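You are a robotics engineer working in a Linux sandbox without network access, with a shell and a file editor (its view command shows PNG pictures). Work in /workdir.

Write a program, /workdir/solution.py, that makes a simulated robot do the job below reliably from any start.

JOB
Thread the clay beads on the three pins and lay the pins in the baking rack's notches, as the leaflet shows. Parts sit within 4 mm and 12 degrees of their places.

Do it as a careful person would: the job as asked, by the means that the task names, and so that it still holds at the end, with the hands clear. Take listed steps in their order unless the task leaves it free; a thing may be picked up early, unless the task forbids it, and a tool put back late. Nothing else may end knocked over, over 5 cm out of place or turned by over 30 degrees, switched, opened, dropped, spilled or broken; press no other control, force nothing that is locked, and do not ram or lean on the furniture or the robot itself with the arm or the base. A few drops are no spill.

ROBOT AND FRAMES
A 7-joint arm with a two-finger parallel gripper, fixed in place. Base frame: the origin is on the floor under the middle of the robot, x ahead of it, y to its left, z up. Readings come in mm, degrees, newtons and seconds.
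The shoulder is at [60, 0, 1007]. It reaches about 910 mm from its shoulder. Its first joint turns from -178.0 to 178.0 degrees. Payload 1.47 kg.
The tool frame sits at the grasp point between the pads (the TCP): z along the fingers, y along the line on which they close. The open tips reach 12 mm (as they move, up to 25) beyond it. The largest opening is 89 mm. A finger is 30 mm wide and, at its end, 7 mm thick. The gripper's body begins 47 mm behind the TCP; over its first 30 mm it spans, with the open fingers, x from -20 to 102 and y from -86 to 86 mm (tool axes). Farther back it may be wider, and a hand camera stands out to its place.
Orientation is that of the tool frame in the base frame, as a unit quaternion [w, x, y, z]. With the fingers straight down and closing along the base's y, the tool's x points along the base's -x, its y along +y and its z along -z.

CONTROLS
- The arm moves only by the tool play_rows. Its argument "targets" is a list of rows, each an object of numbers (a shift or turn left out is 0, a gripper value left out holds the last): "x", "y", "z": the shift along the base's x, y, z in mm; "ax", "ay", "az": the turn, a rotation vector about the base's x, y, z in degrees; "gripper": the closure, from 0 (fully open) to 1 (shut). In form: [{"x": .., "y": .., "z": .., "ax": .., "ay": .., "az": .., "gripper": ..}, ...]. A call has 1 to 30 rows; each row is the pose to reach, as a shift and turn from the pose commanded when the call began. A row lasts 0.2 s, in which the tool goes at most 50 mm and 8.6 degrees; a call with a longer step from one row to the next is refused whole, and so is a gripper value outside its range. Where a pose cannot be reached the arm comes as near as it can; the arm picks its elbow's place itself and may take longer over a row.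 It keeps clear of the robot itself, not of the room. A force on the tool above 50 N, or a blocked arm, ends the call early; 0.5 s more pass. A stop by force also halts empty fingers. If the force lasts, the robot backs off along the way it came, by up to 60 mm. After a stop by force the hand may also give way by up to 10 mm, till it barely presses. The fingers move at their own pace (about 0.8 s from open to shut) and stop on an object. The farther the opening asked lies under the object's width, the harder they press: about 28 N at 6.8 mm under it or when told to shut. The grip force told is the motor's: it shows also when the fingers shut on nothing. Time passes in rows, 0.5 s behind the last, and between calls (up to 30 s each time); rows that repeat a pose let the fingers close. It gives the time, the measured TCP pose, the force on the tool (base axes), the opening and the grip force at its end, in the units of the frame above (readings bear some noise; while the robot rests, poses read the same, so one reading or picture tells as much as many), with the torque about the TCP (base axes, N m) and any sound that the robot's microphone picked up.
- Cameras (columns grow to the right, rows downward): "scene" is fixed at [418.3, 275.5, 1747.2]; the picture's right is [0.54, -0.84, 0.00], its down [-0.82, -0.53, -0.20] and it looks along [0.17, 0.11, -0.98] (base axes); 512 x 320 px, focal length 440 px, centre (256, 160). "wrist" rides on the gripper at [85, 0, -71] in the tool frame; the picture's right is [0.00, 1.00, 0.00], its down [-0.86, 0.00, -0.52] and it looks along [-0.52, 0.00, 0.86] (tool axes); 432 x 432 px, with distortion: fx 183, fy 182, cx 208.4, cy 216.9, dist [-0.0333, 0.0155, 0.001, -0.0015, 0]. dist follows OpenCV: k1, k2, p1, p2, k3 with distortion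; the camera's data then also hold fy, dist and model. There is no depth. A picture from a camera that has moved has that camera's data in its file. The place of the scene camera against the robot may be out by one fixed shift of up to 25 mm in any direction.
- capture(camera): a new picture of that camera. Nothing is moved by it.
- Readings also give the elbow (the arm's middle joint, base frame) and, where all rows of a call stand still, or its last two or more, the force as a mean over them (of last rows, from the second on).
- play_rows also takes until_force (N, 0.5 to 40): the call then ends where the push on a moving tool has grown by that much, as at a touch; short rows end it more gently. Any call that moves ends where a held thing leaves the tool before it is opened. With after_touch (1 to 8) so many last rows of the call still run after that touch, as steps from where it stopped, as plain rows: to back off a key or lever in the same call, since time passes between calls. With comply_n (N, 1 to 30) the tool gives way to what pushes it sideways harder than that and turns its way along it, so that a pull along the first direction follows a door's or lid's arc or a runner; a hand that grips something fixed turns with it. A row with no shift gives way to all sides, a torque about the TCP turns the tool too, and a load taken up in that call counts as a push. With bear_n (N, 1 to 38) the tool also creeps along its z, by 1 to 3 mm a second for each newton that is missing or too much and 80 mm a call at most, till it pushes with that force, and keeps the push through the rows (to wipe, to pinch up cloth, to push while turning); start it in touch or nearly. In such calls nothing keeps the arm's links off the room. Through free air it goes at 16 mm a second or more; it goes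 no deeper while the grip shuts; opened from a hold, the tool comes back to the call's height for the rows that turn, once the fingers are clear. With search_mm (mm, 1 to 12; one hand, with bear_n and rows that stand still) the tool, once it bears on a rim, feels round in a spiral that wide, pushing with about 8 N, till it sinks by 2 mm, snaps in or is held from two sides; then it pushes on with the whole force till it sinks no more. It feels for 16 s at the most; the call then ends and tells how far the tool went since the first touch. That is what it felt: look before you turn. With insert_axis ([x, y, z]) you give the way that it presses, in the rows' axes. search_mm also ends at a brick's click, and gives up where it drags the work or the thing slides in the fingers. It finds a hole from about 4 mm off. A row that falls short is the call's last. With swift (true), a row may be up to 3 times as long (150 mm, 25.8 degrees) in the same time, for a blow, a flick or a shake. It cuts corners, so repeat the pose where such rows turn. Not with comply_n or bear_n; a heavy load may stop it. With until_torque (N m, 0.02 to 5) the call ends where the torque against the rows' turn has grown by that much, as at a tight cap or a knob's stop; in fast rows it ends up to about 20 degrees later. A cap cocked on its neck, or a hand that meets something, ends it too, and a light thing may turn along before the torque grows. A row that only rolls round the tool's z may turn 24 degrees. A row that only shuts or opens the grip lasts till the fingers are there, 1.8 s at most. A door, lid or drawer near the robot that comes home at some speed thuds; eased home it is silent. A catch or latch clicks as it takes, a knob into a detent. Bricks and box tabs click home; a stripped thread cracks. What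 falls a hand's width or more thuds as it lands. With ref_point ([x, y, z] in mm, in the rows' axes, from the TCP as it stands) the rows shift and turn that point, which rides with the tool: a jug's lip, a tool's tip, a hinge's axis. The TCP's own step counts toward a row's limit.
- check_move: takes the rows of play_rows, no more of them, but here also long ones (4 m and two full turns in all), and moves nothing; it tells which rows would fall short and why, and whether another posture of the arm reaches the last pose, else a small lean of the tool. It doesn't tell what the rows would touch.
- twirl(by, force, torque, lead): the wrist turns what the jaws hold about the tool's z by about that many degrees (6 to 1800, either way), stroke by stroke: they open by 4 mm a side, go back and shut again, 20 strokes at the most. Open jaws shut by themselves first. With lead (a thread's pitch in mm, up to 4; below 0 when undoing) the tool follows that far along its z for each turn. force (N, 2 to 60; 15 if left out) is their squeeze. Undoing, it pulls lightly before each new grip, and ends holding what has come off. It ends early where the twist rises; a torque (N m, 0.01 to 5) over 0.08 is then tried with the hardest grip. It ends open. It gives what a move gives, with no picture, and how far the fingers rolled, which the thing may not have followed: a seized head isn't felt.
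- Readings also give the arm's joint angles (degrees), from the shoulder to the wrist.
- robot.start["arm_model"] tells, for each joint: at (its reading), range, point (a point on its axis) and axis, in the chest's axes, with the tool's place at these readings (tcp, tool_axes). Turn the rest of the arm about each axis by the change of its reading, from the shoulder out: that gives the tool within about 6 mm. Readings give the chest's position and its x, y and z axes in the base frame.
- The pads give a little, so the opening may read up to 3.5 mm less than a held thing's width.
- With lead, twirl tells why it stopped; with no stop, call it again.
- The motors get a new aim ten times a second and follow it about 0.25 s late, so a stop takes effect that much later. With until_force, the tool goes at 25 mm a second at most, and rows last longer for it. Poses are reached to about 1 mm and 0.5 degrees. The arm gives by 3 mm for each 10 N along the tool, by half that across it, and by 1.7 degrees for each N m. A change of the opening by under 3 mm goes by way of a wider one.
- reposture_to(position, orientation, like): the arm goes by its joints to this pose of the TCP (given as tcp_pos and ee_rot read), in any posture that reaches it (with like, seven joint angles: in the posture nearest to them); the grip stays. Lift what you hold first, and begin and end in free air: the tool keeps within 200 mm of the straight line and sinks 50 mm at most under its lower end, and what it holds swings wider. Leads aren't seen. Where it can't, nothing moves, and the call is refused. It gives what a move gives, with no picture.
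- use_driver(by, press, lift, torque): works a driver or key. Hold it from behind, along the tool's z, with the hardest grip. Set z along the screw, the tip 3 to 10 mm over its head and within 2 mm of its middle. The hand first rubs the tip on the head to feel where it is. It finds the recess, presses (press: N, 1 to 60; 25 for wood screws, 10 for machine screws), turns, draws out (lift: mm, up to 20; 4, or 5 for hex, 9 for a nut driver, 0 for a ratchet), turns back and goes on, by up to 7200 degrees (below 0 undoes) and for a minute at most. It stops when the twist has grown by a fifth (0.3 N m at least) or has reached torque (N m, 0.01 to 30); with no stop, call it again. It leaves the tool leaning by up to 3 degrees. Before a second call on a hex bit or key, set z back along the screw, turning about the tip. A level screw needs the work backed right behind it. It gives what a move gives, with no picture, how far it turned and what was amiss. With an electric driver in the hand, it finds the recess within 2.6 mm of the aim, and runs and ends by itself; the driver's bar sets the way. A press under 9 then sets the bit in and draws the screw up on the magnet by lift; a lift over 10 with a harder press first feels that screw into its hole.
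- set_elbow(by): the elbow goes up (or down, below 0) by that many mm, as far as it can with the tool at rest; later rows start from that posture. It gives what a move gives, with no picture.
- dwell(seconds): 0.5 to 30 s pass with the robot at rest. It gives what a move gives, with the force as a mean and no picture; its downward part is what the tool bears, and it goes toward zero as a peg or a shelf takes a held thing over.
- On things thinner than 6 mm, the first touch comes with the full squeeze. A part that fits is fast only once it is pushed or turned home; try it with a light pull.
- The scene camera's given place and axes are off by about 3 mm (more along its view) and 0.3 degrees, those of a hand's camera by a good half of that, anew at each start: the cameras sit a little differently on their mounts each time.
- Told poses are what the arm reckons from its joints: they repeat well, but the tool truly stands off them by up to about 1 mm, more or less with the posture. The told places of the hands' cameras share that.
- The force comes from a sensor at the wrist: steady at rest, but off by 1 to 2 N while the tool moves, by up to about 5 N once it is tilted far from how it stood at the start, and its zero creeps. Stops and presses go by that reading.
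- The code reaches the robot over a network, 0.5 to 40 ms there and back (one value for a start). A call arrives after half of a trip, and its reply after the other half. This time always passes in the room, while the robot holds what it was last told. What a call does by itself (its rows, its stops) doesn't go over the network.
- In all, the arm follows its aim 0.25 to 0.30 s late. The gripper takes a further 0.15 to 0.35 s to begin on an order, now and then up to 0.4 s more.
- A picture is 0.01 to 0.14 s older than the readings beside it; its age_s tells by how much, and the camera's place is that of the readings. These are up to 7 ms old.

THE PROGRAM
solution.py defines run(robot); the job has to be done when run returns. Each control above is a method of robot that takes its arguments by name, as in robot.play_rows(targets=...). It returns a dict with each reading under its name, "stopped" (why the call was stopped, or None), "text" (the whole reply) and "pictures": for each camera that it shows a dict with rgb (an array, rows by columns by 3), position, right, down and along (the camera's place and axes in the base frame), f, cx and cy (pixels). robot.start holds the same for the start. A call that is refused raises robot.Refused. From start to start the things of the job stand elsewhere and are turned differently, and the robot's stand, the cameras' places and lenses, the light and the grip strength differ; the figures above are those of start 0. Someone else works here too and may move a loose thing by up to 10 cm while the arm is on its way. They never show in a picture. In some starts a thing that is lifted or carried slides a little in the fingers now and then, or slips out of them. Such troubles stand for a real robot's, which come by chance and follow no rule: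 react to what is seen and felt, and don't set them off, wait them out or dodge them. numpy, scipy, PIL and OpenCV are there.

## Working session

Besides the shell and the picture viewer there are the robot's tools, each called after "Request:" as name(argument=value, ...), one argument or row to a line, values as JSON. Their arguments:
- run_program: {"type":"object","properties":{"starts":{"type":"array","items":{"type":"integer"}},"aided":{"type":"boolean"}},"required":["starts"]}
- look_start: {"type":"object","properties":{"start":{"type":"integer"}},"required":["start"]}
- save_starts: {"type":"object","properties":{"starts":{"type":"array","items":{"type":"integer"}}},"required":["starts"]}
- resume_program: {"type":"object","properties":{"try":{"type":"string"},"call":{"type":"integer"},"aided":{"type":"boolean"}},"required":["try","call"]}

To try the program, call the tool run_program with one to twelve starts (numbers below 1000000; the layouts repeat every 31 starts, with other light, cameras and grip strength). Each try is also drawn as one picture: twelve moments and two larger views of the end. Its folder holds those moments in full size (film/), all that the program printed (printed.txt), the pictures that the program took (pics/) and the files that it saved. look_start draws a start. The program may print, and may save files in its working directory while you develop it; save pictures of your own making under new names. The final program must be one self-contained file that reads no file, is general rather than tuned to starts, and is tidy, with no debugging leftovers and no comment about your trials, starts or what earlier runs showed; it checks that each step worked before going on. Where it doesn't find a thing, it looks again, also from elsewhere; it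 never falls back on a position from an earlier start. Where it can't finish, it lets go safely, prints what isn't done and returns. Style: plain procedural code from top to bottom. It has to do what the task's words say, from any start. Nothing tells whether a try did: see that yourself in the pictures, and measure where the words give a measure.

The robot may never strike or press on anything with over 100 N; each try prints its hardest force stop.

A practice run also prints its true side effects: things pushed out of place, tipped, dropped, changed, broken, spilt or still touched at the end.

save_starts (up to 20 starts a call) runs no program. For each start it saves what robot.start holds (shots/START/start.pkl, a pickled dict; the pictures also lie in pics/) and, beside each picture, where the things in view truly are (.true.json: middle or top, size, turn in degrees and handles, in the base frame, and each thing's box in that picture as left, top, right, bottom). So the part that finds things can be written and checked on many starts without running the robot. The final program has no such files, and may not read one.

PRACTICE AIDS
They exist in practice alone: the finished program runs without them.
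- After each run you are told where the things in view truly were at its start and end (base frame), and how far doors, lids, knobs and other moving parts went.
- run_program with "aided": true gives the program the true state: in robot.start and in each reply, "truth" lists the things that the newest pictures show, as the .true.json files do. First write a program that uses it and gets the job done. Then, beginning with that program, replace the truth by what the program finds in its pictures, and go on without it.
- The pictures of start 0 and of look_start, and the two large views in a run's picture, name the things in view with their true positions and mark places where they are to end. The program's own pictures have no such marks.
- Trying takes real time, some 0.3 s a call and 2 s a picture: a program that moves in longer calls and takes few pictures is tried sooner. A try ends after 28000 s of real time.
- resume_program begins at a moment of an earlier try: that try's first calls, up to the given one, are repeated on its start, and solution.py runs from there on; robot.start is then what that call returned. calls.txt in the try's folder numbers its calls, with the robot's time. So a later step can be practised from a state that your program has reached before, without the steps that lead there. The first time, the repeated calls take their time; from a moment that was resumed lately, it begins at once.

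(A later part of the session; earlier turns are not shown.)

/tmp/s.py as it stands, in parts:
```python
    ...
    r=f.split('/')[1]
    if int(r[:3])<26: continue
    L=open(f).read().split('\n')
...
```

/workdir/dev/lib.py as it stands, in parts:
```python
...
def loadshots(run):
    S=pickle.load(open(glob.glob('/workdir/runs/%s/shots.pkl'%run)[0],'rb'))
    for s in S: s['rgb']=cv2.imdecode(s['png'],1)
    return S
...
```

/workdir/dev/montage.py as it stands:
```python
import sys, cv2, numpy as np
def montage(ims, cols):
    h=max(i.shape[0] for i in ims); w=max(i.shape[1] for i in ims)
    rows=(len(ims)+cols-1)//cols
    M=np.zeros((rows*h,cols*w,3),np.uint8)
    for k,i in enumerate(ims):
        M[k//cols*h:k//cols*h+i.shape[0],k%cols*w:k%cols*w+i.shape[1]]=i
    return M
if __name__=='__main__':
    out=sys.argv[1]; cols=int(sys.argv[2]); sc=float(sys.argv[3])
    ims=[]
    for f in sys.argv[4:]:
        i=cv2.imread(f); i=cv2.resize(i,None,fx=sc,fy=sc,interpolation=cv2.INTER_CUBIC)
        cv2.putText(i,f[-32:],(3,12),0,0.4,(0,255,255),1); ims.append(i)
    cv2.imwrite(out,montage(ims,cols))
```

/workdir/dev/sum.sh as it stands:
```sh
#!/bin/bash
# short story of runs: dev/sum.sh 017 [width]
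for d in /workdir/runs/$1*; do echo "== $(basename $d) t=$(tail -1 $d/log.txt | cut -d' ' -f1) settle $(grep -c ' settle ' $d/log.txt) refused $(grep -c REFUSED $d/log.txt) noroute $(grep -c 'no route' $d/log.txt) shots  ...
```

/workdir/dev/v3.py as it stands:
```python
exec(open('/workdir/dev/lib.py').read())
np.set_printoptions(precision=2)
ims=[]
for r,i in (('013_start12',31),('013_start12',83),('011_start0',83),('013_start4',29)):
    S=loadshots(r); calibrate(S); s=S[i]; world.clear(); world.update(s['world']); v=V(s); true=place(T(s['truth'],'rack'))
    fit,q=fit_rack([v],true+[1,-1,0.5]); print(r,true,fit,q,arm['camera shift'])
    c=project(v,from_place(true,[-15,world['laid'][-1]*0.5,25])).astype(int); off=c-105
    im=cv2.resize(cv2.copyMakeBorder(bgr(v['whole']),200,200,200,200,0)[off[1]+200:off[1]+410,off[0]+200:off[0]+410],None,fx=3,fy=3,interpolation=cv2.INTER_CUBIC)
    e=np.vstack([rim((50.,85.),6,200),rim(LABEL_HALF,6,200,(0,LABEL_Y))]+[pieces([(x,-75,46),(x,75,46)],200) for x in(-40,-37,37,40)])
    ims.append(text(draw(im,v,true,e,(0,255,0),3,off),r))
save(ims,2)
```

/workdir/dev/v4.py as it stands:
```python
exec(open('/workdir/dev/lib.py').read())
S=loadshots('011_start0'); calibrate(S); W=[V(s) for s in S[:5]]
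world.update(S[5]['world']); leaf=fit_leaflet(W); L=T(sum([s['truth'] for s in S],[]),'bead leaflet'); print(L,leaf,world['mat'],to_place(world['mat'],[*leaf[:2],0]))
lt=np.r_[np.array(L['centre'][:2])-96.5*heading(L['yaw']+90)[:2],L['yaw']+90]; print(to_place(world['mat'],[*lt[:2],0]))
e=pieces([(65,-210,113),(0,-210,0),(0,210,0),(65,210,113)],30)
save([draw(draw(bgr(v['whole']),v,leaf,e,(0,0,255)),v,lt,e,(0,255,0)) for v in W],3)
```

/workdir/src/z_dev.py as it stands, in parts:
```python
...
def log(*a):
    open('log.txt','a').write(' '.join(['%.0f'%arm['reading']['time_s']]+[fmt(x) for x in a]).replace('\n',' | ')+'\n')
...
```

```bash
cd /workdir; sed -i 's/if int(r\[:3\])<26/if int(r[:3])<41/' /tmp/s.py; cp /tmp/s.py dev/lays.py; python3 dev/lays.py; dev/sum.sh 041; grep -h SLIDE runs/041*/log.txt | awk '{print $4}' | sort | uniq -c; for d in runs/041*; do echo $d; grep " laid " $d/log.txt | cut -c1-150; done | head -70
```

```text
24
(-15, 0.0) 18 with stops 0 shift [-1.  -0.7  0.2  1.1  1.6]
(-5, 10.0) 3 with stops 0 shift [-1.  -1.  -0.9  0.6  1. ]
(15, 30.0) 3 with stops 0 shift [1. 1. 1. 1. 1.]
== 041_start15 t=618 settle 0 refused 5 noroute 0 shots 79 slides 6
618 JUDGE OK 2.61
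== 041_start22 t=552 settle 4 refused 4 noroute 2 shots 70 slides 3
552 JUDGE OK 2.00
== 041_start224 t=580 settle 2 refused 7 noroute 0 shots 72 slides 3
395 MISSED
580 JUDGE OK 2.00
== 041_start38 t=598 settle 3 refused 12 noroute 0 shots 73 slides 4
598 JUDGE OK 2.14
== 041_start4 t=600 settle 3 refused 10 noroute 11 shots 76 slides 5
600 JUDGE OK 2.24
== 041_start41 t=604 settle 2 refused 1 noroute 5 shots 76 slides 5
604 JUDGE OK 2.05
== 041_start43 t=574 settle 1 refused 8 noroute 3 shots 76 slides 4
37 MISSED
44 SEARCH orange
574 JUDGE OK 2.11
== 041_start47 t=581 settle 5 refused 4 noroute 0 shots 73 slides 4
581 JUDGE OK 2.25
      4 12.00
     30 20.50
runs/041_start15
177 laid 50.00 0.35 0.96 [-21.4, -1.1, 19.2, 9.1] [-22.5, -2.2, 18.0, 8.9] true [-0.7] [-22.6, -2.6, 17.4]
196 laid 50.00 0.73 0.96 [-21.0, 4.4, 24.7, 9.2] [-22.6, 2.8, 23.3, 9.3] true [-0.6] [-22.6, 2.4, 22.4]
214 laid 50.00 0.91 0.96 [-19.0, 4.5, 24.9, 9.4] [-20.6, 3.0, 23.5, 9.4] true [0.4] [-20.6, 3.4, 23.4]
377 laid 0.00 1.25 0.95 [-20.5, -0.3, 20.1, 9.2] [-21.9, -1.6, 18.7, 9.2] true [1.0] [-21.0, -1.0, 19.0]
397 laid 0.00 1.56 0.96 [-20.1, 5.0, 25.3, 9.3] [-21.4, 3.9, 24.2, 9.1] true [1.0] [-21.0, 4.0, 24.0]
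543 laid -50.00 0.69 0.96 [-21.0, -0.7, 19.5, 9.0] [-22.5, -2.1, 18.0, 9.4] true [1.6] [-20.4, -0.4, 19.6]
564 laid -50.00 4.02 0.92 [-17.5, 4.1, 24.2, 8.9] [-19.4, 2.4, 22.6, 9.6] true [4.6] [-17.4, 4.6, 24.6]
582 laid -50.00 1.39 0.94 [-20.3, 1.4, 21.5, 9.0] [-21.6, 0.1, 20.5, 9.7] true [1.6] [-20.4, 1.6, 21.6]
602 laid -50.00 2.31 0.93 [-19.1, 4.7, 25.0, 8.9] [-20.6, 3.4, 23.7, 9.5] true [2.6] [-19.4, 4.6, 24.6]
608 laid 50.00 1.14 0.95 [-18.8, 4.9, 25.3, 9.2] [-20.4, 3.3, 23.8, 9.5] true [0.4] [-19.6, 4.4, 24.4]
614 laid 0.00 1.38 0.94 [-20.2, 4.9, 25.1, 9.2] [-21.5, 3.7, 24.0, 9.0] true [2.0] [-20.0, 5.0, 25.0]
runs/041_start22
178 laid 50.00 1.21 0.88 [-20.4, -0.2, 19.9, 7.9] [-21.1, -0.8, 19.1, 8.2] true [1.0] [-21.0, -1.0, 19.0]
197 laid 50.00 1.65 0.86 [-20.1, 4.5, 24.6, 7.9] [-20.9, 3.8, 24.0, 8.2] true [1.0] [-21.0, 4.0, 24.0]
350 laid 0.00 1.14 0.91 [-20.5, -0.4, 19.8, 8.4] [-21.1, -0.9, 19.3, 8.7] true [1.0] [-21.0, -1.0, 19.0]
368 laid 0.00 2.10 0.90 [-19.6, 4.4, 24.5, 8.0] [-20.4, 3.6, 23.9, 8.8] true [2.0] [-20.0, 3.0, 23.0]
518 laid -50.00 1.26 0.92 [-20.5, -0.4, 19.6, 8.1] [-21.2, -1.0, 19.1, 8.1] true [1.0] [-21.0, -1.0, 19.0]
536 laid -50.00 1.58 0.92 [-20.1, 5.1, 25.2, 8.1] [-21.1, 4.3, 24.5, 8.0] true [1.0] [-21.0, 4.0, 24.0]
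542 laid 50.00 1.68 0.90 [-20.1, 4.6, 24.8, 7.8] [-20.9, 3.8, 24.0, 8.4] true [1.0] [-21.0, 4.0, 24.0]
549 laid 0.00 1.92 0.90 [-19.6, 4.1, 24.4, 8.2] [-20.1, 3.7, 24.0, 8.7] true [2.0] [-20.0, 3.0, 23.0]
runs/041_start224
183 laid 50.00 0.77 0.95 [-21.2, -0.9, 19.3, 9.0] [-21.8, -1.3, 18.6, 8.4] true [0.9] [-21.1, -0.1, 19.9]
203 laid 50.00 1.43 0.94 [-20.4, 4.0, 24.0, 9.2] [-21.3, 3.1, 23.2, 8.5] true [1.9] [-20.1, 3.9, 23.9]
363 laid 0.00 0.40 0.90 [-21.6, -1.5, 18.6, 8.8] [-22.2, -2.0, 18.2, 8.7] true [0.0] [-22.0, -1.0, 19.0]
384 laid 0.00 0.74 0.92 [-21.1, 4.3, 24.4, 8.6] [-21.7, 3.7, 24.0, 9.1] true [1.0] [-21.0, 4.0, 24.0]
546 laid -50.00 -0.03 0.94 [-21.9, -1.9, 18.3, 9.1] [-22.5, -2.5, 17.9, 8.6] true [-0.0] [-22.0, -2.0, 18.0]
565 laid -50.00 1.43 0.89 [-20.6, 3.5, 23.6, 9.0] [-21.1, 2.9, 23.0, 8.8] true [2.0] [-20.0, 4.0, 24.0]
571 laid 50.00 1.14 0.87 [-20.6, 3.8, 23.9, 9.1] [-21.2, 3.3, 23.4, 8.7] true [1.0] [-21.0, 3.0, 23.0]
576 laid 0.00 0.86 0.93 [-21.0, 4.4, 24.5, 8.6] [-21.9, 3.5, 23.8, 9.1] true [1.0] [-21.0, 4.0, 24.0]
runs/041_start38
190 laid 50.00 -0.18 0.96 [-22.1, -1.9, 18.2, 9.3] [-22.4, -2.2, 17.9, 8.9] true [-0.1] [-22.1, -1.1, 18.9]
210 laid 50.00 0.91 0.90 [-21.0, 3.3, 23.5, 9.6] [-21.9, 2.5, 22.8, 9.3] true [0.9] [-21.1, 3.9, 23.9]
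370 laid 0.00 -0.22 0.95 [-22.1, -2.0, 18.1, 9.1] [-22.9, -2.6, 17.6, 9.2] true [0.0] [-22.0, -2.0, 18.0]
390 laid 0.00 1.08 0.95 [-20.8, 2.9, 23.0, 9.1] [-21.5, 2.3, 22.5, 9.5] true [1.0] [-21.0, 3.0, 23.0]
408 laid 0.00 1.54 0.93 [-20.1, 4.5, 24.7, 9.1] [-20.7, 3.9, 24.1, 9.3] true [2.0] [-20.0, 4.0, 24.0]
563 laid -50.00 0.47 0.93 [-21.5, -1.5, 18.6, 9.5] [-21.7, -1.7, 18.5, 9.1] true [0.1] [-21.9, -1.9, 18.1]
582 laid -50.00 1.37 0.92 [-20.4, 4.1, 24.2, 9.4] [-21.1, 3.3, 23.6, 9.2] true [1.1] [-20.9, 3.1, 23.1]
588 laid 50.00 0.73 0.90 [-21.1, 3.3, 23.5, 9.6] [-21.7, 2.6, 22.9, 9.4] true [0.9] [-21.1, 2.9, 23.9]
594 laid 0.00 1.85 0.95 [-20.0, 4.6, 24.8, 9.0] [-20.9, 3.8, 24.0, 9.5] true [2.0] [-20.0, 4.0, 24.0]
runs/041_start4
185 laid 50.00 -1.56 0.96 [-23.5, -3.4, 16.9, 7.7] [-24.0, -3.7, 16.4, 8.0] true [-1.0] [-23.8, -3.2, 17.0]
203 laid 50.00 0.86 0.95 [-21.0, -0.9, 19.4, 8.0] [-21.4, -1.1, 19.0, 8.0] true [1.3] [-20.6, -1.0, 19.3]
222 laid 50.00 1.07 0.92 [-20.6, 4.1, 24.4, 7.8] [-21.4, 3.6, 23.8, 8.0] true [1.3] [-20.6, 4.1, 24.7]
381 laid 0.00 -0.83 0.94 [-22.7, -2.8, 17.4, 8.8] [-22.6, -2.5, 17.6, 8.1] true [-0.9] [-22.5, -1.9, 17.4]
399 laid 0.00 1.11 0.97 [-20.8, -0.6, 19.4, 8.5] [-21.1, -1.1, 19.0, 8.1] true [1.3] [-20.2, -0.9, 19.3]
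418 laid 0.00 2.42 0.95 [-19.4, 3.9, 24.0, 8.6] [-19.9, 3.5, 23.8, 8.1] true [2.2] [-19.3, 4.1, 24.3]
567 laid -50.00 0.29 0.92 [-21.5, -1.4, 18.6, 8.0] [-22.0, -1.9, 18.2, 7.8] true [1.0] [-21.5, -1.3, 19.0]
585 laid -50.00 0.29 0.95 [-21.5, 4.4, 24.4, 8.2] [-22.0, 4.0, 24.1, 7.8] true [1.0] [-21.5, 4.1, 24.4]
591 laid 50.00 0.98 0.93 [-20.9, 3.9, 24.3, 7.4] [-21.2, 3.6, 23.9, 8.3] true [1.3] [-20.6, 4.1, 24.7]
597 laid 0.00 2.45 0.93 [-19.4, 4.0, 24.1, 8.7] [-19.9, 3.5, 23.6, 8.1] true [2.2] [-19.3, 4.1, 24.3]
runs/041_start41
188 laid 50.00 0.91 0.94 [-20.5, -0.1, 20.0, 9.5] [-22.1, -1.8, 18.4, 9.4] true [0.2] [-21.4, -1.4, 18.8]
206 laid 50.00 3.07 0.91 [-18.5, 4.5, 24.8, 9.5] [-20.0, 3.2, 23.4, 9.6] true [2.4] [-19.2, 3.0, 23.0]
223 laid 50.00 0.61 0.90 [-20.8, 2.4, 22.6, 9.5] [-22.5, 0.7, 21.0, 9.5] true [0.2] [-22.3, 1.3, 20.8]
241 laid 50.00 1.31 0.95 [-20.2, 4.8, 25.1, 9.4] [-22.2, 2.9, 23.2, 9.6] true [0.7] [-20.9, 3.6, 23.6]
395 laid 0.00 1.03 0.95 [-20.5, -0.2, 20.4, 8.9] [-22.0, -1.7, 19.0, 9.4] true [0.2] [-20.8, -1.4, 18.6]
414 laid 0.00 1.70 0.92 [-19.8, 4.5, 25.1, 8.8] [-21.5, 3.0, 23.7, 9.4] true [0.8] [-20.8, 3.6, 23.6]
564 laid -50.00 0.64 0.95 [-21.0, -0.7, 19.6, 9.5] [-22.9, -2.5, 17.9, 9.6] true [1.1] [-20.5, -0.5, 19.5]
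584 laid -50.00 1.26 0.98 [-20.4, 4.0, 24.4, 9.4] [-22.1, 2.4, 22.8, 9.5] true [1.7] [-19.9, 3.7, 23.7]
592 laid 50.00 1.43 0.95 [-20.1, 4.9, 25.1, 9.4] [-21.7, 3.3, 23.5, 9.5] true [1.6] [-20.0, 4.4, 24.4]
599 laid 0.00 1.87 0.88 [-19.6, 4.6, 25.2, 8.6] [-21.3, 3.1, 23.6, 9.6] true [1.6] [-20.0, 4.4, 24.4]
runs/041_start43
187 laid 50.00 -0.12 0.90 [-22.1, -1.9, 18.2, 9.5] [-22.9, -2.6, 17.5, 8.9] true [-0.5] [-22.7, -2.1, 17.6]
206 laid 50.00 0.96 0.88 [-20.9, 4.1, 24.3, 9.3] [-21.8, 3.3, 23.5, 9.4] true [0.5] [-21.7, 3.0, 23.9]
351 laid 0.00 0.56 0.89 [-21.4, -1.2, 19.4, 8.7] [-22.6, -2.4, 18.3, 9.2] true [0.4] [-22.1, -1.2, 18.4]
369 laid 0.00 0.14 0.89 [-21.8, 3.6, 24.2, 8.6] [-22.5, 3.0, 23.6, 9.3] true [0.4] [-22.1, 2.9, 23.8]
387 laid 0.00 0.54 0.91 [-18.7, 4.0, 24.5, 8.8] [-19.5, 3.3, 24.0, 9.5] true [0.4] [-18.9, 3.9, 23.8]
534 laid -50.00 -0.03 0.88 [-22.0, -1.9, 18.4, 9.3] [-22.6, -2.4, 17.9, 9.4] true [-0.8] [-22.3, -2.4, 18.2]
552 laid -50.00 1.68 0.85 [-20.4, 4.1, 24.4, 9.5] [-21.4, 3.1, 23.5, 9.6] true [1.1] [-21.1, 3.6, 23.5]
```

```bash
cd /workdir
cat > dev/shorts.py <<'E'
import glob,re,sys,collections,numpy as np
out=collections.defaultdict(list)
for pat in sys.argv[1:]:
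  for f in sorted(glob.glob('runs/%s*/log.txt'%pat)):
    L=open(f).read().split('\n'); last=''
    for i,l in enumerate(L):
        m=re.match(r'\d+ shot \d+ (.*)',l)
        if m: last=m.group(1)
        m=re.search(r'SHORT \[([^\]]*)\] \[([^\]]*)\] \[[^\]]*\] \[([^\]]*)\] ([\d.]+) ?(.*)',l)
        if m: out[last].append((f.split('/')[1][4:],l.split()[0],eval(m.group(1))[2:],eval(m.group(2))[:3],eval(m.group(3)),float(m.group(4)),m.group(5)[:30]))
for k,v in out.items():
    print('==',k,len(v))
    if len(v)>25:
        z=np.array([x[3][2] for x in v]); print('  dz pct',np.round(np.percentile(z,[0,2,10,50,90,98,100]),1)); 
        v=[x for x in v if abs(x[3][2]-np.median(z))>5]
    for x in v[:25]: print('  ',*x)
E
python3 dev/shorts.py 036 041; cat src/h_beads.py
```

```text
== sight_pin<thread_bead 181
  dz pct [10.2 11.3 12.5 13.  13.6 13.8 40.4]
   start43 121 (876.3, -49.8, 45.0, 0.0) (0.6, 0.5, 40.4) (-1.1, 0.4, 1.8) 19.6 stopped in row 4: the force on
== lay_pin<move_pin 14
   start38 169 (787.5, -179.6, -15.0, 0.0) (-0.4, -0.1, 17.0) (-1.0, 0.4, 0.1) 3.6 stopped in row 5: the force on
   start38 347 (787.5, -179.5, -15.0, 0.0) (0.1, -0.5, 17.6) (-0.7, -0.5, 1.0) 3.6 stopped in row 5: the force on
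   start38 349 (787.5, -179.5, -15.0, 0.0) (-0.4, 0.3, 16.5) (-1.1, 0.1, -0.1) 3.6 stopped in row 4: the force on
   start38 367 (787.5, -179.5, -15.0, 0.0) (0.1, -0.2, 17.8) (-0.2, -0.6, 1.1) 3.6 stopped in row 4: the force on
   start38 369 (787.5, -179.5, -15.0, 0.0) (0.2, -0.5, 17.4) (-0.4, -0.5, 2.0) 3.6 stopped in row 4: the force on
   start38 388 (787.5, -179.5, -15.0, 0.0) (-0.5, -0.2, 16.7) (-1.1, -0.1, -0.2) 3.6 stopped in row 4: the force on
   start38 562 (787.5, -179.5, -15.0, 0.0) (0.1, -0.2, 17.7) (-0.6, -0.3, 1.1) 3.6 stopped in row 4: the force on
   start38 563 (787.5, -179.5, -15.0, 0.0) (-0.2, -0.3, 16.8) (-1.1, -0.3, 0.4) 3.6 stopped in row 3: the force on
   start41 356 (787.1, 144.5, -15.0, 15.0) (0.4, 0.3, 17.3) (-0.2, -0.5, 0.3) 3.6 stopped in row 5: the force on
   start43 528 (787.1, 164.5, -15.0, 15.0) (0.4, -0.1, 16.8) (-0.6, -1.0, 1.5) 3.6 stopped in row 5: the force on
   start43 530 (787.1, 164.5, -15.0, 15.0) (0.3, -0.1, 16.6) (-1.2, -0.6, 2.2) 3.6 stopped in row 3: the force on
   start43 553 (787.1, 164.8, -15.0, 15.0) (0.5, 0.3, 17.1) (-0.4, -0.9, 0.5) 3.6 stopped in row 4: the force on
   start43 554 (787.1, 164.8, -15.0, 15.0) (0.6, 0.0, 16.7) (-0.9, -0.7, 1.6) 3.6 stopped in row 3: the force on
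   start47 360 (787.5, -95.8, -15.0, 0.0) (0.7, -0.1, 17.6) (-0.8, -0.3, -0.6) 3.5 stopped in row 5: the force on
== sight_pin<take_pin 2
   start39 191 (966.9, 0.2, 75.0, -0.0) (-0.3, 0.4, -12.5) (-2.2, 0.7, 1.2) 0.0 stopped in row 7: the held thi
   start42 334 (966.9, 0.5, 75.0, 0.0) (-0.0, 0.3, -19.3) (1.0, 0.7, 0.8) 0.0 stopped in row 7: the held thi


# ---------------------------------------------------------------- handling beads

def bead_hold(lean):
    """Where the fingers take an upright bead: near the corner of their tips, which stays clear of the table."""
    inset = 8.0 / (np.cos(np.radians(lean)) + np.sin(np.radians(lean)))
    return np.array([inset - FINGER_HALF_WIDTH, 0.0, FINGER_TIP - inset])


def from_above(pose):
    return [raised(pose, 50.0), pose]


def bead_grips(bead):
    """Poses in which to take a bead, the handiest first. The camera then looks down the hole of an upright one."""
    options = sorted(itertools.product(range(-130, 131, 10), (45, 50, 40, 55, 35, 60, 30)),
                     key=lambda o: abs(o[0]) + 6.0 * abs(o[1] - 45))
    centre = bead["centre"]
    return (tool_pose(centre, bead_hold(lean), outward(centre) + aside, lean) for aside, lean in options)


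def go_over_bead(robot, colour, last, in_vain):
    """Bring the hand over a bead of a colour, and give the bead and its grip.

    The search for one begins near last. Places that were tried in vain are passed over and added to.
    """
    views = search_views(robot, last)
    while True:
        for bead in world["beads"]:
            if bead["colour"] == colour and all(np.linalg.norm(bead["centre"] - other) > 10.0 for other in in_vain):
                pose = reach(robot, bead_grips(bead), from_above, 8.0, but=[bead])
                if pose is not None:
                    return bead, pose
                in_vain.append(bead["centre"])
        view = next(views, None)
        if view is None:
            raise GiveUp(f"no {colour} bead is to be seen where the hand can get at it")
        log("SEARCH", colour)  # DEV
        note_beads(view)


def take_bead(robot, bead, pose):
    """From over a bead, go down, grip it and lift it. Tells whether the fingers hold it."""
    forget(bead)
    down = move(robot, [raised(pose, 25.0)], step=10.0) and move(robot, [pose], step=5.0, touch=5.0)
    taken = down and grip(robot, 18.0, 23.0 if bead["upright"] else 26.0)
    if not taken:
        log("MISSED")  # DEV
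        set_opening(robot, BEAD_OPENING)
    move(robot, [raised(pose, 50.0)])
    return taken


def put_down(robot, hold, lean):
    """Set what the fingers hold on a free spot of the mat, and let go of it."""
    spots = from_place(world["mat"], grid((-150, -200, 10), (50, 200, 10), 40.0).reshape(-1, 3))
    spots = sorted(spots, key=lambda spot: np.linalg.norm(spot - (arm["pose"][:3] + 2.0 * rest_pose()[:3]) / 3.0))
    poses = (tool_pose(spot, hold, outward(spot) + aside, lean) for aside in (0, 45, -45, 90, -90) for spot in spots)
    pose = reach(robot, poses, from_above, 35.0)
    if pose is None:
        raise GiveUp("there is no room to put down what the fingers hold")
    log("PUT DOWN")  # DEV
    if move(robot, [raised(pose, 14.0)], step=5.0, touch=4.0):
        move(robot, [raised(pose, -3.0)], step=1.0, touch=4.0)
    set_opening(robot, BEAD_OPENING)
    move(robot, [raised(pose, 50.0)], step=10.0)


def stand_up(robot, bead, axis):
    """Take a lying bead along its hole, tip the hand, and set the bead on its end.

    Where the hand cannot take it so, it only brings it to a freer spot. Tells whether the hand got at it.
    """
    hold, out = np.array([-7.4, 0.0, 21.0]), outward(bead["centre"])
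    asides = sorted((wrap(axis - out), wrap(axis + 180.0 - out)), key=abs)
    poses = [tool_pose(bead["centre"] + UP, hold, out + aside + off, lean)
             for off in (0, 12, -12) for aside in asides for lean in (60, -14, 50)]
    pose = reach(robot, poses, from_above, 6.0, but=[bead])
    log("STAND UP", axis, pose)  # DEV
    if pose is None:
        pose = reach(robot, bead_grips(bead), from_above, 6.0, but=[bead])
        if pose is not None and take_bead(robot, bead, pose):
            put_down(robot, bead_hold(pose[4]), pose[4])
    elif take_bead(robot, bead, pose):
        put_down(robot, hold, -18.0 if pose[4] > 0.0 else 62.0)
    return pose is not None


def fetch_bead(robot, colour, last):
    """Pick up a bead of a colour, upright. Gives the lean of the hand that holds it."""
    set_opening(robot, BEAD_OPENING)
    in_vain = []
    for _ in range(12):
        planned, pose = go_over_bead(robot, colour, last, in_vain)
        last = planned["centre"]
        view = look(robot)
        moved = [name for name in ("block", "rack") if has_moved(view, name)]
        for name in moved:
            find(robot, name)
        if moved:
            continue
        note_beads(view)
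        bead = min(world["beads"], key=lambda bead: np.linalg.norm(bead["centre"] - last), default=None)
        if bead is None or bead["colour"] != colour or np.linalg.norm(bead["centre"] - last) > 10.0:
            log("GONE", colour, last)  # DEV
            if planned["sureness"] < 1.2:
                in_vain.append(last)
            continue
        log("bead", colour, float(bead["sureness"]), bead["centre"] - last, true_error(colour + " clay bead", bead["centre"]))  # DEV
        pose = shifted(pose, bead["centre"] - last)
        if not bead["upright"]:
            if not stand_up(robot, bead, lying_axis(view, bead["centre"])):
                in_vain.append(bead["centre"])
            last = arm["pose"][:3]
        elif room_on(from_above(pose), hand_balls(BEAD_OPENING), obstacles([bead])) > 0.0:
            if take_bead(robot, bead, pose):
                return pose[4]
            note_beads(look(robot))
    raise GiveUp(f"the fingers get no hold of a {colour} bead")


def sight_pin(robot, hole, lean):
    """Look at a standing pin from two sides. Gives its tip, the azimuth from which to get at it, and the views."""
    stack = STANDING_COLLAR + BEAD_LENGTH * len(world["standing"][hole])

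    def way_to(pose):
        sides = [shifted(pose, 25.0 * UP + 85.0 * heading(pose[3] + aside)) for aside in (145.0, -145.0)]
        return sides + [raised(pose, 25.0), raised(pose, stack + 7.0 - STANDING_TIP)]

    for _ in range(5):
        tip = from_place(world["block"], [0.0, hole, STANDING_TIP])
        asides = sorted(range(-130, 131, 10), key=lambda aside: abs(abs(aside) - 35) + 15 * (aside > 0))
        poses = [tool_pose(tip, bead_hold(lean), outward(tip) + aside, lean) for aside in asides]
        pose = reach(robot, poses, way_to, 10.0, but=[hole], opening=BEAD_OPENING)
        if pose is None:
            return None
        views = [look(robot)]
        if not has_moved(views[0], "block") and move(robot, [way_to(pose)[1]]):
            views.append(look(robot))
            if not has_moved(views[1], "block"):
                world["block"] = fit_block(views, world["block"])[0]
                tip = from_place(world["block"], [0.0, hole, STANDING_TIP])
                seen, clearness = wire_tip(views, hole, min(max(stack + 8.0, 95.0), 125.0))
                log("wire", seen - tip, float(clearness), true_error("baking pin", tip + 0.6 * (clearness > 0.1) * (seen - tip) - 68 * UP))  # DEV
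                return tip + (0.6 if clearness > 0.1 else 0.0) * (seen - tip), pose[3], views
        find(robot, "block")
    raise GiveUp("the block does not stay in one place")


def lower_to_seat(robot, pose, depth):
    """Lower a held bead past the pose at its pin's tip. Tells whether it came to bear at about that depth."""
    for _ in range(3):
        move(robot, [raised(pose, 7.0 - depth)], step=5.0, touch=4.0)
        sunk = pose[2] - arm["pose"][2]
        if sunk > depth - 9.0:
            return not move(robot, [raised(pose, -13.0 - depth)], step=1.0, touch=4.0)
        log("EARLY STOP", sunk, depth)  # DEV
        if sunk < 0.0:
            break
        move(robot, [raised(arm["pose"], 2.0)])
    return False


def thread_bead(robot, hole, lean):
    """Put the held bead on a standing pin. Tells whether it is on; if not, the fingers still hold it."""
    depth = STANDING_TIP - STANDING_COLLAR - BEAD_LENGTH * (len(world["standing"][hole]) + 0.5)
    for offset in [np.zeros(3)] * 2 + [2.5 * heading(turn) for turn in (0, 180, 90, 270)]:
        sighted = sight_pin(robot, hole, lean)
        if sighted is None:
            return False
        tip, azimuth, views = sighted
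        hold, clearness = held_bead(views[-1], bead_hold(lean))
        log("held", hold - bead_hold(lean), float(clearness), true_error("clay bead", views[-1]["tool"] + views[-1]["tool axes"] @ hold))  # DEV
        if clearness < 0.55:
            return False
        pose = tool_pose(tip + offset, hold, azimuth, lean)
        seated = move(robot, [raised(pose, 25.0), raised(pose, 18.0)]) and lower_to_seat(robot, pose, depth)
        log("THREAD" if seated else "NOT THREADED", arm["pose"][2] - pose[2] + depth)  # DEV
        if seated:
            set_opening(robot, BEAD_OPENING)
        move(robot, [raised(pose, 25.0)], step=15.0)
        if seated:
            return True
    return False


def add_bead(robot, hole, colour):
    """Fetch a bead of a colour and thread it on a standing pin."""
    last = None
    for _ in range(5):
        try:
            lean = fetch_bead(robot, colour, last)
            if thread_bead(robot, hole, lean):
                world["standing"][hole].append(colour)
                return
            put_down(robot, bead_hold(lean), lean)
        except Slipped:
            print(f"The {colour} bead slipped out of the fingers.")
            log("SLIPPED bead", arm["reading"]["text"][:300])  # DEV
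        last = arm["pose"][:3]
    raise GiveUp(f"the {colour} bead does not go on its pin")
```

```bash
cd /workdir; for r in 041_start224 041_start43; do n=$(grep -n MISSED runs/$r/log.txt | cut -d: -f1); sed -n "$((n-8)),$((n+3))p" runs/$r/log.txt | cut -c1-170; grep -A40 MISSED runs/$r/log.txt | grep -E " bead | shot " | head -5 | cut -c1-150; echo; done
cat > /tmp/t.py <<'E'
import sys; sys.path.insert(0,'/workdir/dev')
from lib import *
for r,t0,t1,name in (('041_start224',385,412,'red clay bead'),('041_start43',28,52,'orange clay bead')):
    for s in loadshots(r):
        if t0<s['time']<t1: print(r,round(s['time']),s['label'],[t['centre'] for t in s['truth'] if name in t['name']])
E
python3 /tmp/t.py
```

```text
390 at [389.5, -237.3, 820.3, -35.8, 45.0, 0.0] [-0.6, -0.0, -1.0, -0.2, -0.2, -0.1] [-35.0, 11.0, -1.0, 170.0, 0.0, -46.0, 0.0] [-0.3, 0.4, -0.2] 37.70 
390 reached [389.5, -237.3, 770.3, -35.8, 45.0, 0.0] 39.52
391 shot 45 fetch_bead<add_bead
391 still rack [0.5, -0.7, 0.6] 0.48 err [0.3, 0.1, -0.8]
391 bead red 1.98 [-0.6, -1.0, -0.0] err [0.7, -0.4, 0.0] tilt 0
392 at [389.0, -238.3, 795.3, -35.8, 45.0, 0.0] [-0.3, -0.1, 0.2, -0.2, -0.1, -0.0] [-35.0, 19.0, -1.0, 168.0, -0.0, -52.0, 0.0] [-0.4, 0.2, -0.4] 37.70 
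394 at [389.0, -238.3, 770.3, -35.8, 45.0, 0.0] [0.4, -0.4, -0.2, -0.1, -0.2, -0.1] [-35.0, 28.0, -1.0, 166.0, -0.0, -58.0, 1.0] [-0.4, 0.6, -0.4] 37.70 
395 grip 0.00 0.00 22.90 [-0.4, 0.4, -0.8]
395 MISSED
397 grip 38.00 38.00 0.10 [-0.4, 0.4, -0.8]
398 at [389.0, -238.3, 820.3, -35.8, 45.0, 0.0] [0.3, -0.1, 0.1, 0.3, 0.3, 0.0] [-35.0, 11.0, -2.0, 170.0, -2.0, -47.0, 0.0] [-0.6, 0.5, -0.9] 38.00 
399 shot 46 fetch_bead<add_bead
399 shot 46 fetch_bead<add_bead
402 shot 47 fetch_bead<add_bead
402 bead red 1.95 [0.9, -1.1, 0.0] err [0.5, -0.2, 0.0] tilt 0
415 shot 48 sight_pin<thread_bead
418 shot 49 sight_pin<thread_bead

29 leg [-48.0, 31.0, -0.0, 128.0, -0.0, -24.0, 0.0]
32 at [472.0, -464.2, 820.3, -48.4, 45.0, 0.0] [-0.2, 0.6, 0.0, -0.1, 0.2, -0.0] [-48.0, 31.0, 0.0, 128.0, 1.0, -24.0, -1.0] [-1.2, 0.3, 1.1] 38.00 
32 reached [472.0, -464.2, 770.3, -48.4, 45.0, 0.0] 29.20
32 shot 5 fetch_bead<add_bead
32 bead orange 1.93 [-1.1, -0.5, 0.0] err [0.5, -0.0, 0.0] tilt 0
34 at [470.8, -464.7, 795.3, -48.4, 45.0, 0.0] [0.2, 0.0, 0.4, -0.1, 0.2, -0.0] [-49.0, 35.0, 0.0, 127.0, 0.0, -27.0, -1.0] [-1.3, 0.7, 1.1] 38.00 
36 at [470.8, -464.7, 770.3, -48.4, 45.0, 0.0] [0.3, -0.5, -0.7, -0.1, 0.2, -0.0] [-49.0, 39.0, 0.0, 125.0, 0.0, -30.0, -0.0] [-1.0, 0.5, 1.2] 38.00 
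37 grip 0.00 0.00 22.50 [-0.9, 0.2, 1.1]
37 MISSED
38 grip 38.00 38.00 0.00 [-1.1, 0.1, 1.0]
40 at [470.8, -464.7, 820.3, -48.4, 45.0, 0.0] [-1.0, -0.2, -0.4, -0.1, 0.0, 0.0] [-49.0, 31.0, 0.0, 128.0, 0.0, -24.0, -0.0] [-1.3, 0.3, 1.3] 38.00 
41 shot 6 fetch_bead<add_bead
41 shot 6 fetch_bead<add_bead
44 shot 7 go_over_bead<fetch_bead
48 shot 8 fetch_bead<add_bead
48 bead orange 1.94 [-0.7, -0.1, 0.0] err [0.6, -0.1, 0.0] tilt 0
60 shot 9 sight_pin<thread_bead

041_start224 391 fetch_bead<add_bead [[394.0, -242.0, 750.0], [433.0, -162.0, 750.0]]
041_start224 399 fetch_bead<add_bead [[402.0, -330.0, 750.0], [433.0, -162.0, 750.0]]
041_start224 402 fetch_bead<add_bead [[402.0, -330.0, 750.0], [433.0, -162.0, 750.0]]
041_start43 32 fetch_bead<add_bead [[475.0, -470.0, 750.0]]
041_start43 41 fetch_bead<add_bead [[508.0, -383.0, 750.0]]
041_start43 44 go_over_bead<fetch_bead [[508.0, -383.0, 750.0]]
041_start43 48 fetch_bead<add_bead [[508.0, -383.0, 750.0]]
```

```bash
cd /workdir; python3 dev/final.py; cp solution.py keep/v4.py; diff keep/v3.py keep/v4.py; grep -n "log(\|DEV\|open(\|truth" solution.py; awk 'length>120' solution.py | wc -l
```

```text
unused top: []
UNDEFINED in laid_beads {'offsets'}
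lines 1566 long: []
68a69
> LAY_SPARES = (2.0, 2.0, 3.5, 5.0, 3.5, 0.5)
1355a1357,1361
> def wall_shift(last_lean):
>     """How much farther out fingers have to stay that lean over the rack's wall."""
>     return 0.15 * max(last_lean, 0.0)
> 
> 
1361c1367
<         seat = from_place(world["rack"], [PIN_GRIP_X + 0.15 * max(last_lean, 0.0), notch, LYING_AXIS])
---
>         seat = from_place(world["rack"], [PIN_GRIP_X + wall_shift(last_lean), notch, LYING_AXIS])
1367,1368c1373,1377
< def lay_way(notch, lean, pose):
<     """The way down to such a pose: the wire first meets the handle's notch, and the fingers go round the other wall."""
---
> def lay_way(notch, lean, pose, spare=LAY_SPARES[0]):
>     """The way down to such a pose: the wire first meets the handle's notch, and the fingers go round the other wall.
> 
>     The fingers keep that much spare room from the wall, and close in only at the end.
>     """
1371c1380,1382
<     return [raised(meeting, 45.0), meeting, raised(pose, min(14.0, meeting[2] - pose[2])), pose]
---
>     down = [raised(meeting, 45.0), meeting, raised(pose, min(14.0, meeting[2] - pose[2])), pose]
>     out = (spare - wall_shift(pose[4])) * heading(world["rack"][2])
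>     return [shifted(stop, out) for stop in down] + [pose]
1416,1417c1427,1429
<     for _ in range(5):
<         pose = reach(robot, lay_poses(notch, lean), lambda pose: lay_way(notch, lean, pose), 5.0, ["rack"], PIN_OPENING)
---
>     for spare in LAY_SPARES:
>         pose = reach(robot, lay_poses(notch, lean), lambda pose: lay_way(notch, lean, pose, spare), 5.0,
>                      but=["rack"], opening=PIN_OPENING)
1421c1433
<             above, *down = lay_way(notch, lean, pose)
---
>             above, *down, seat = [raised(stop, 1.0) for stop in lay_way(notch, lean, pose, spare)]
1423,1425c1435,1439
<             if not move(robot, [raised(stop, 1.0) for stop in down], step=3.0, touch=4.0):
<                 move(robot, [raised(pose, 1.0)], step=2.0, touch=5.0)
<             if arm["pose"][2] < pose[2] + 6.0 and not has_moved(look(robot), "rack"):
---
>             if not move(robot, down, step=3.0, touch=4.0):
>                 move(robot, down[-1:], step=2.0, touch=5.0)
>             seated = arm["pose"][2] < seat[2] + 5.0 and not has_moved(look(robot), "rack")
>             if seated:
>                 move(robot, [seat], step=1.0, touch=4.0)
1428c1442,1443
<                 move(robot, [raised(pose, 20.0), above], step=15.0)
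---
>             move(robot, [raised(down[-1], 20.0), above], step=12.0)
>             if seated:
1430d1444
<             move(robot, [raised(pose, 20.0), above], step=12.0)
623:        return np.log(view["rgb"].min(-1)) / 0.35
774:        colours = np.log(sample(cv2.blur(view["rgb"], (3, 3)), project(view, points)))
785:    images = [np.log(view["rgb"][..., 0]) for view in views]
901:    light = np.log(view["rgb"].max(-1))
983:    light = np.nan_to_num(sample(np.log(view["rgb"].min(-1)), project(view, skin)))
1014:    light = sample(np.log(view["rgb"].min(-1)), skin).mean(1)
0
```

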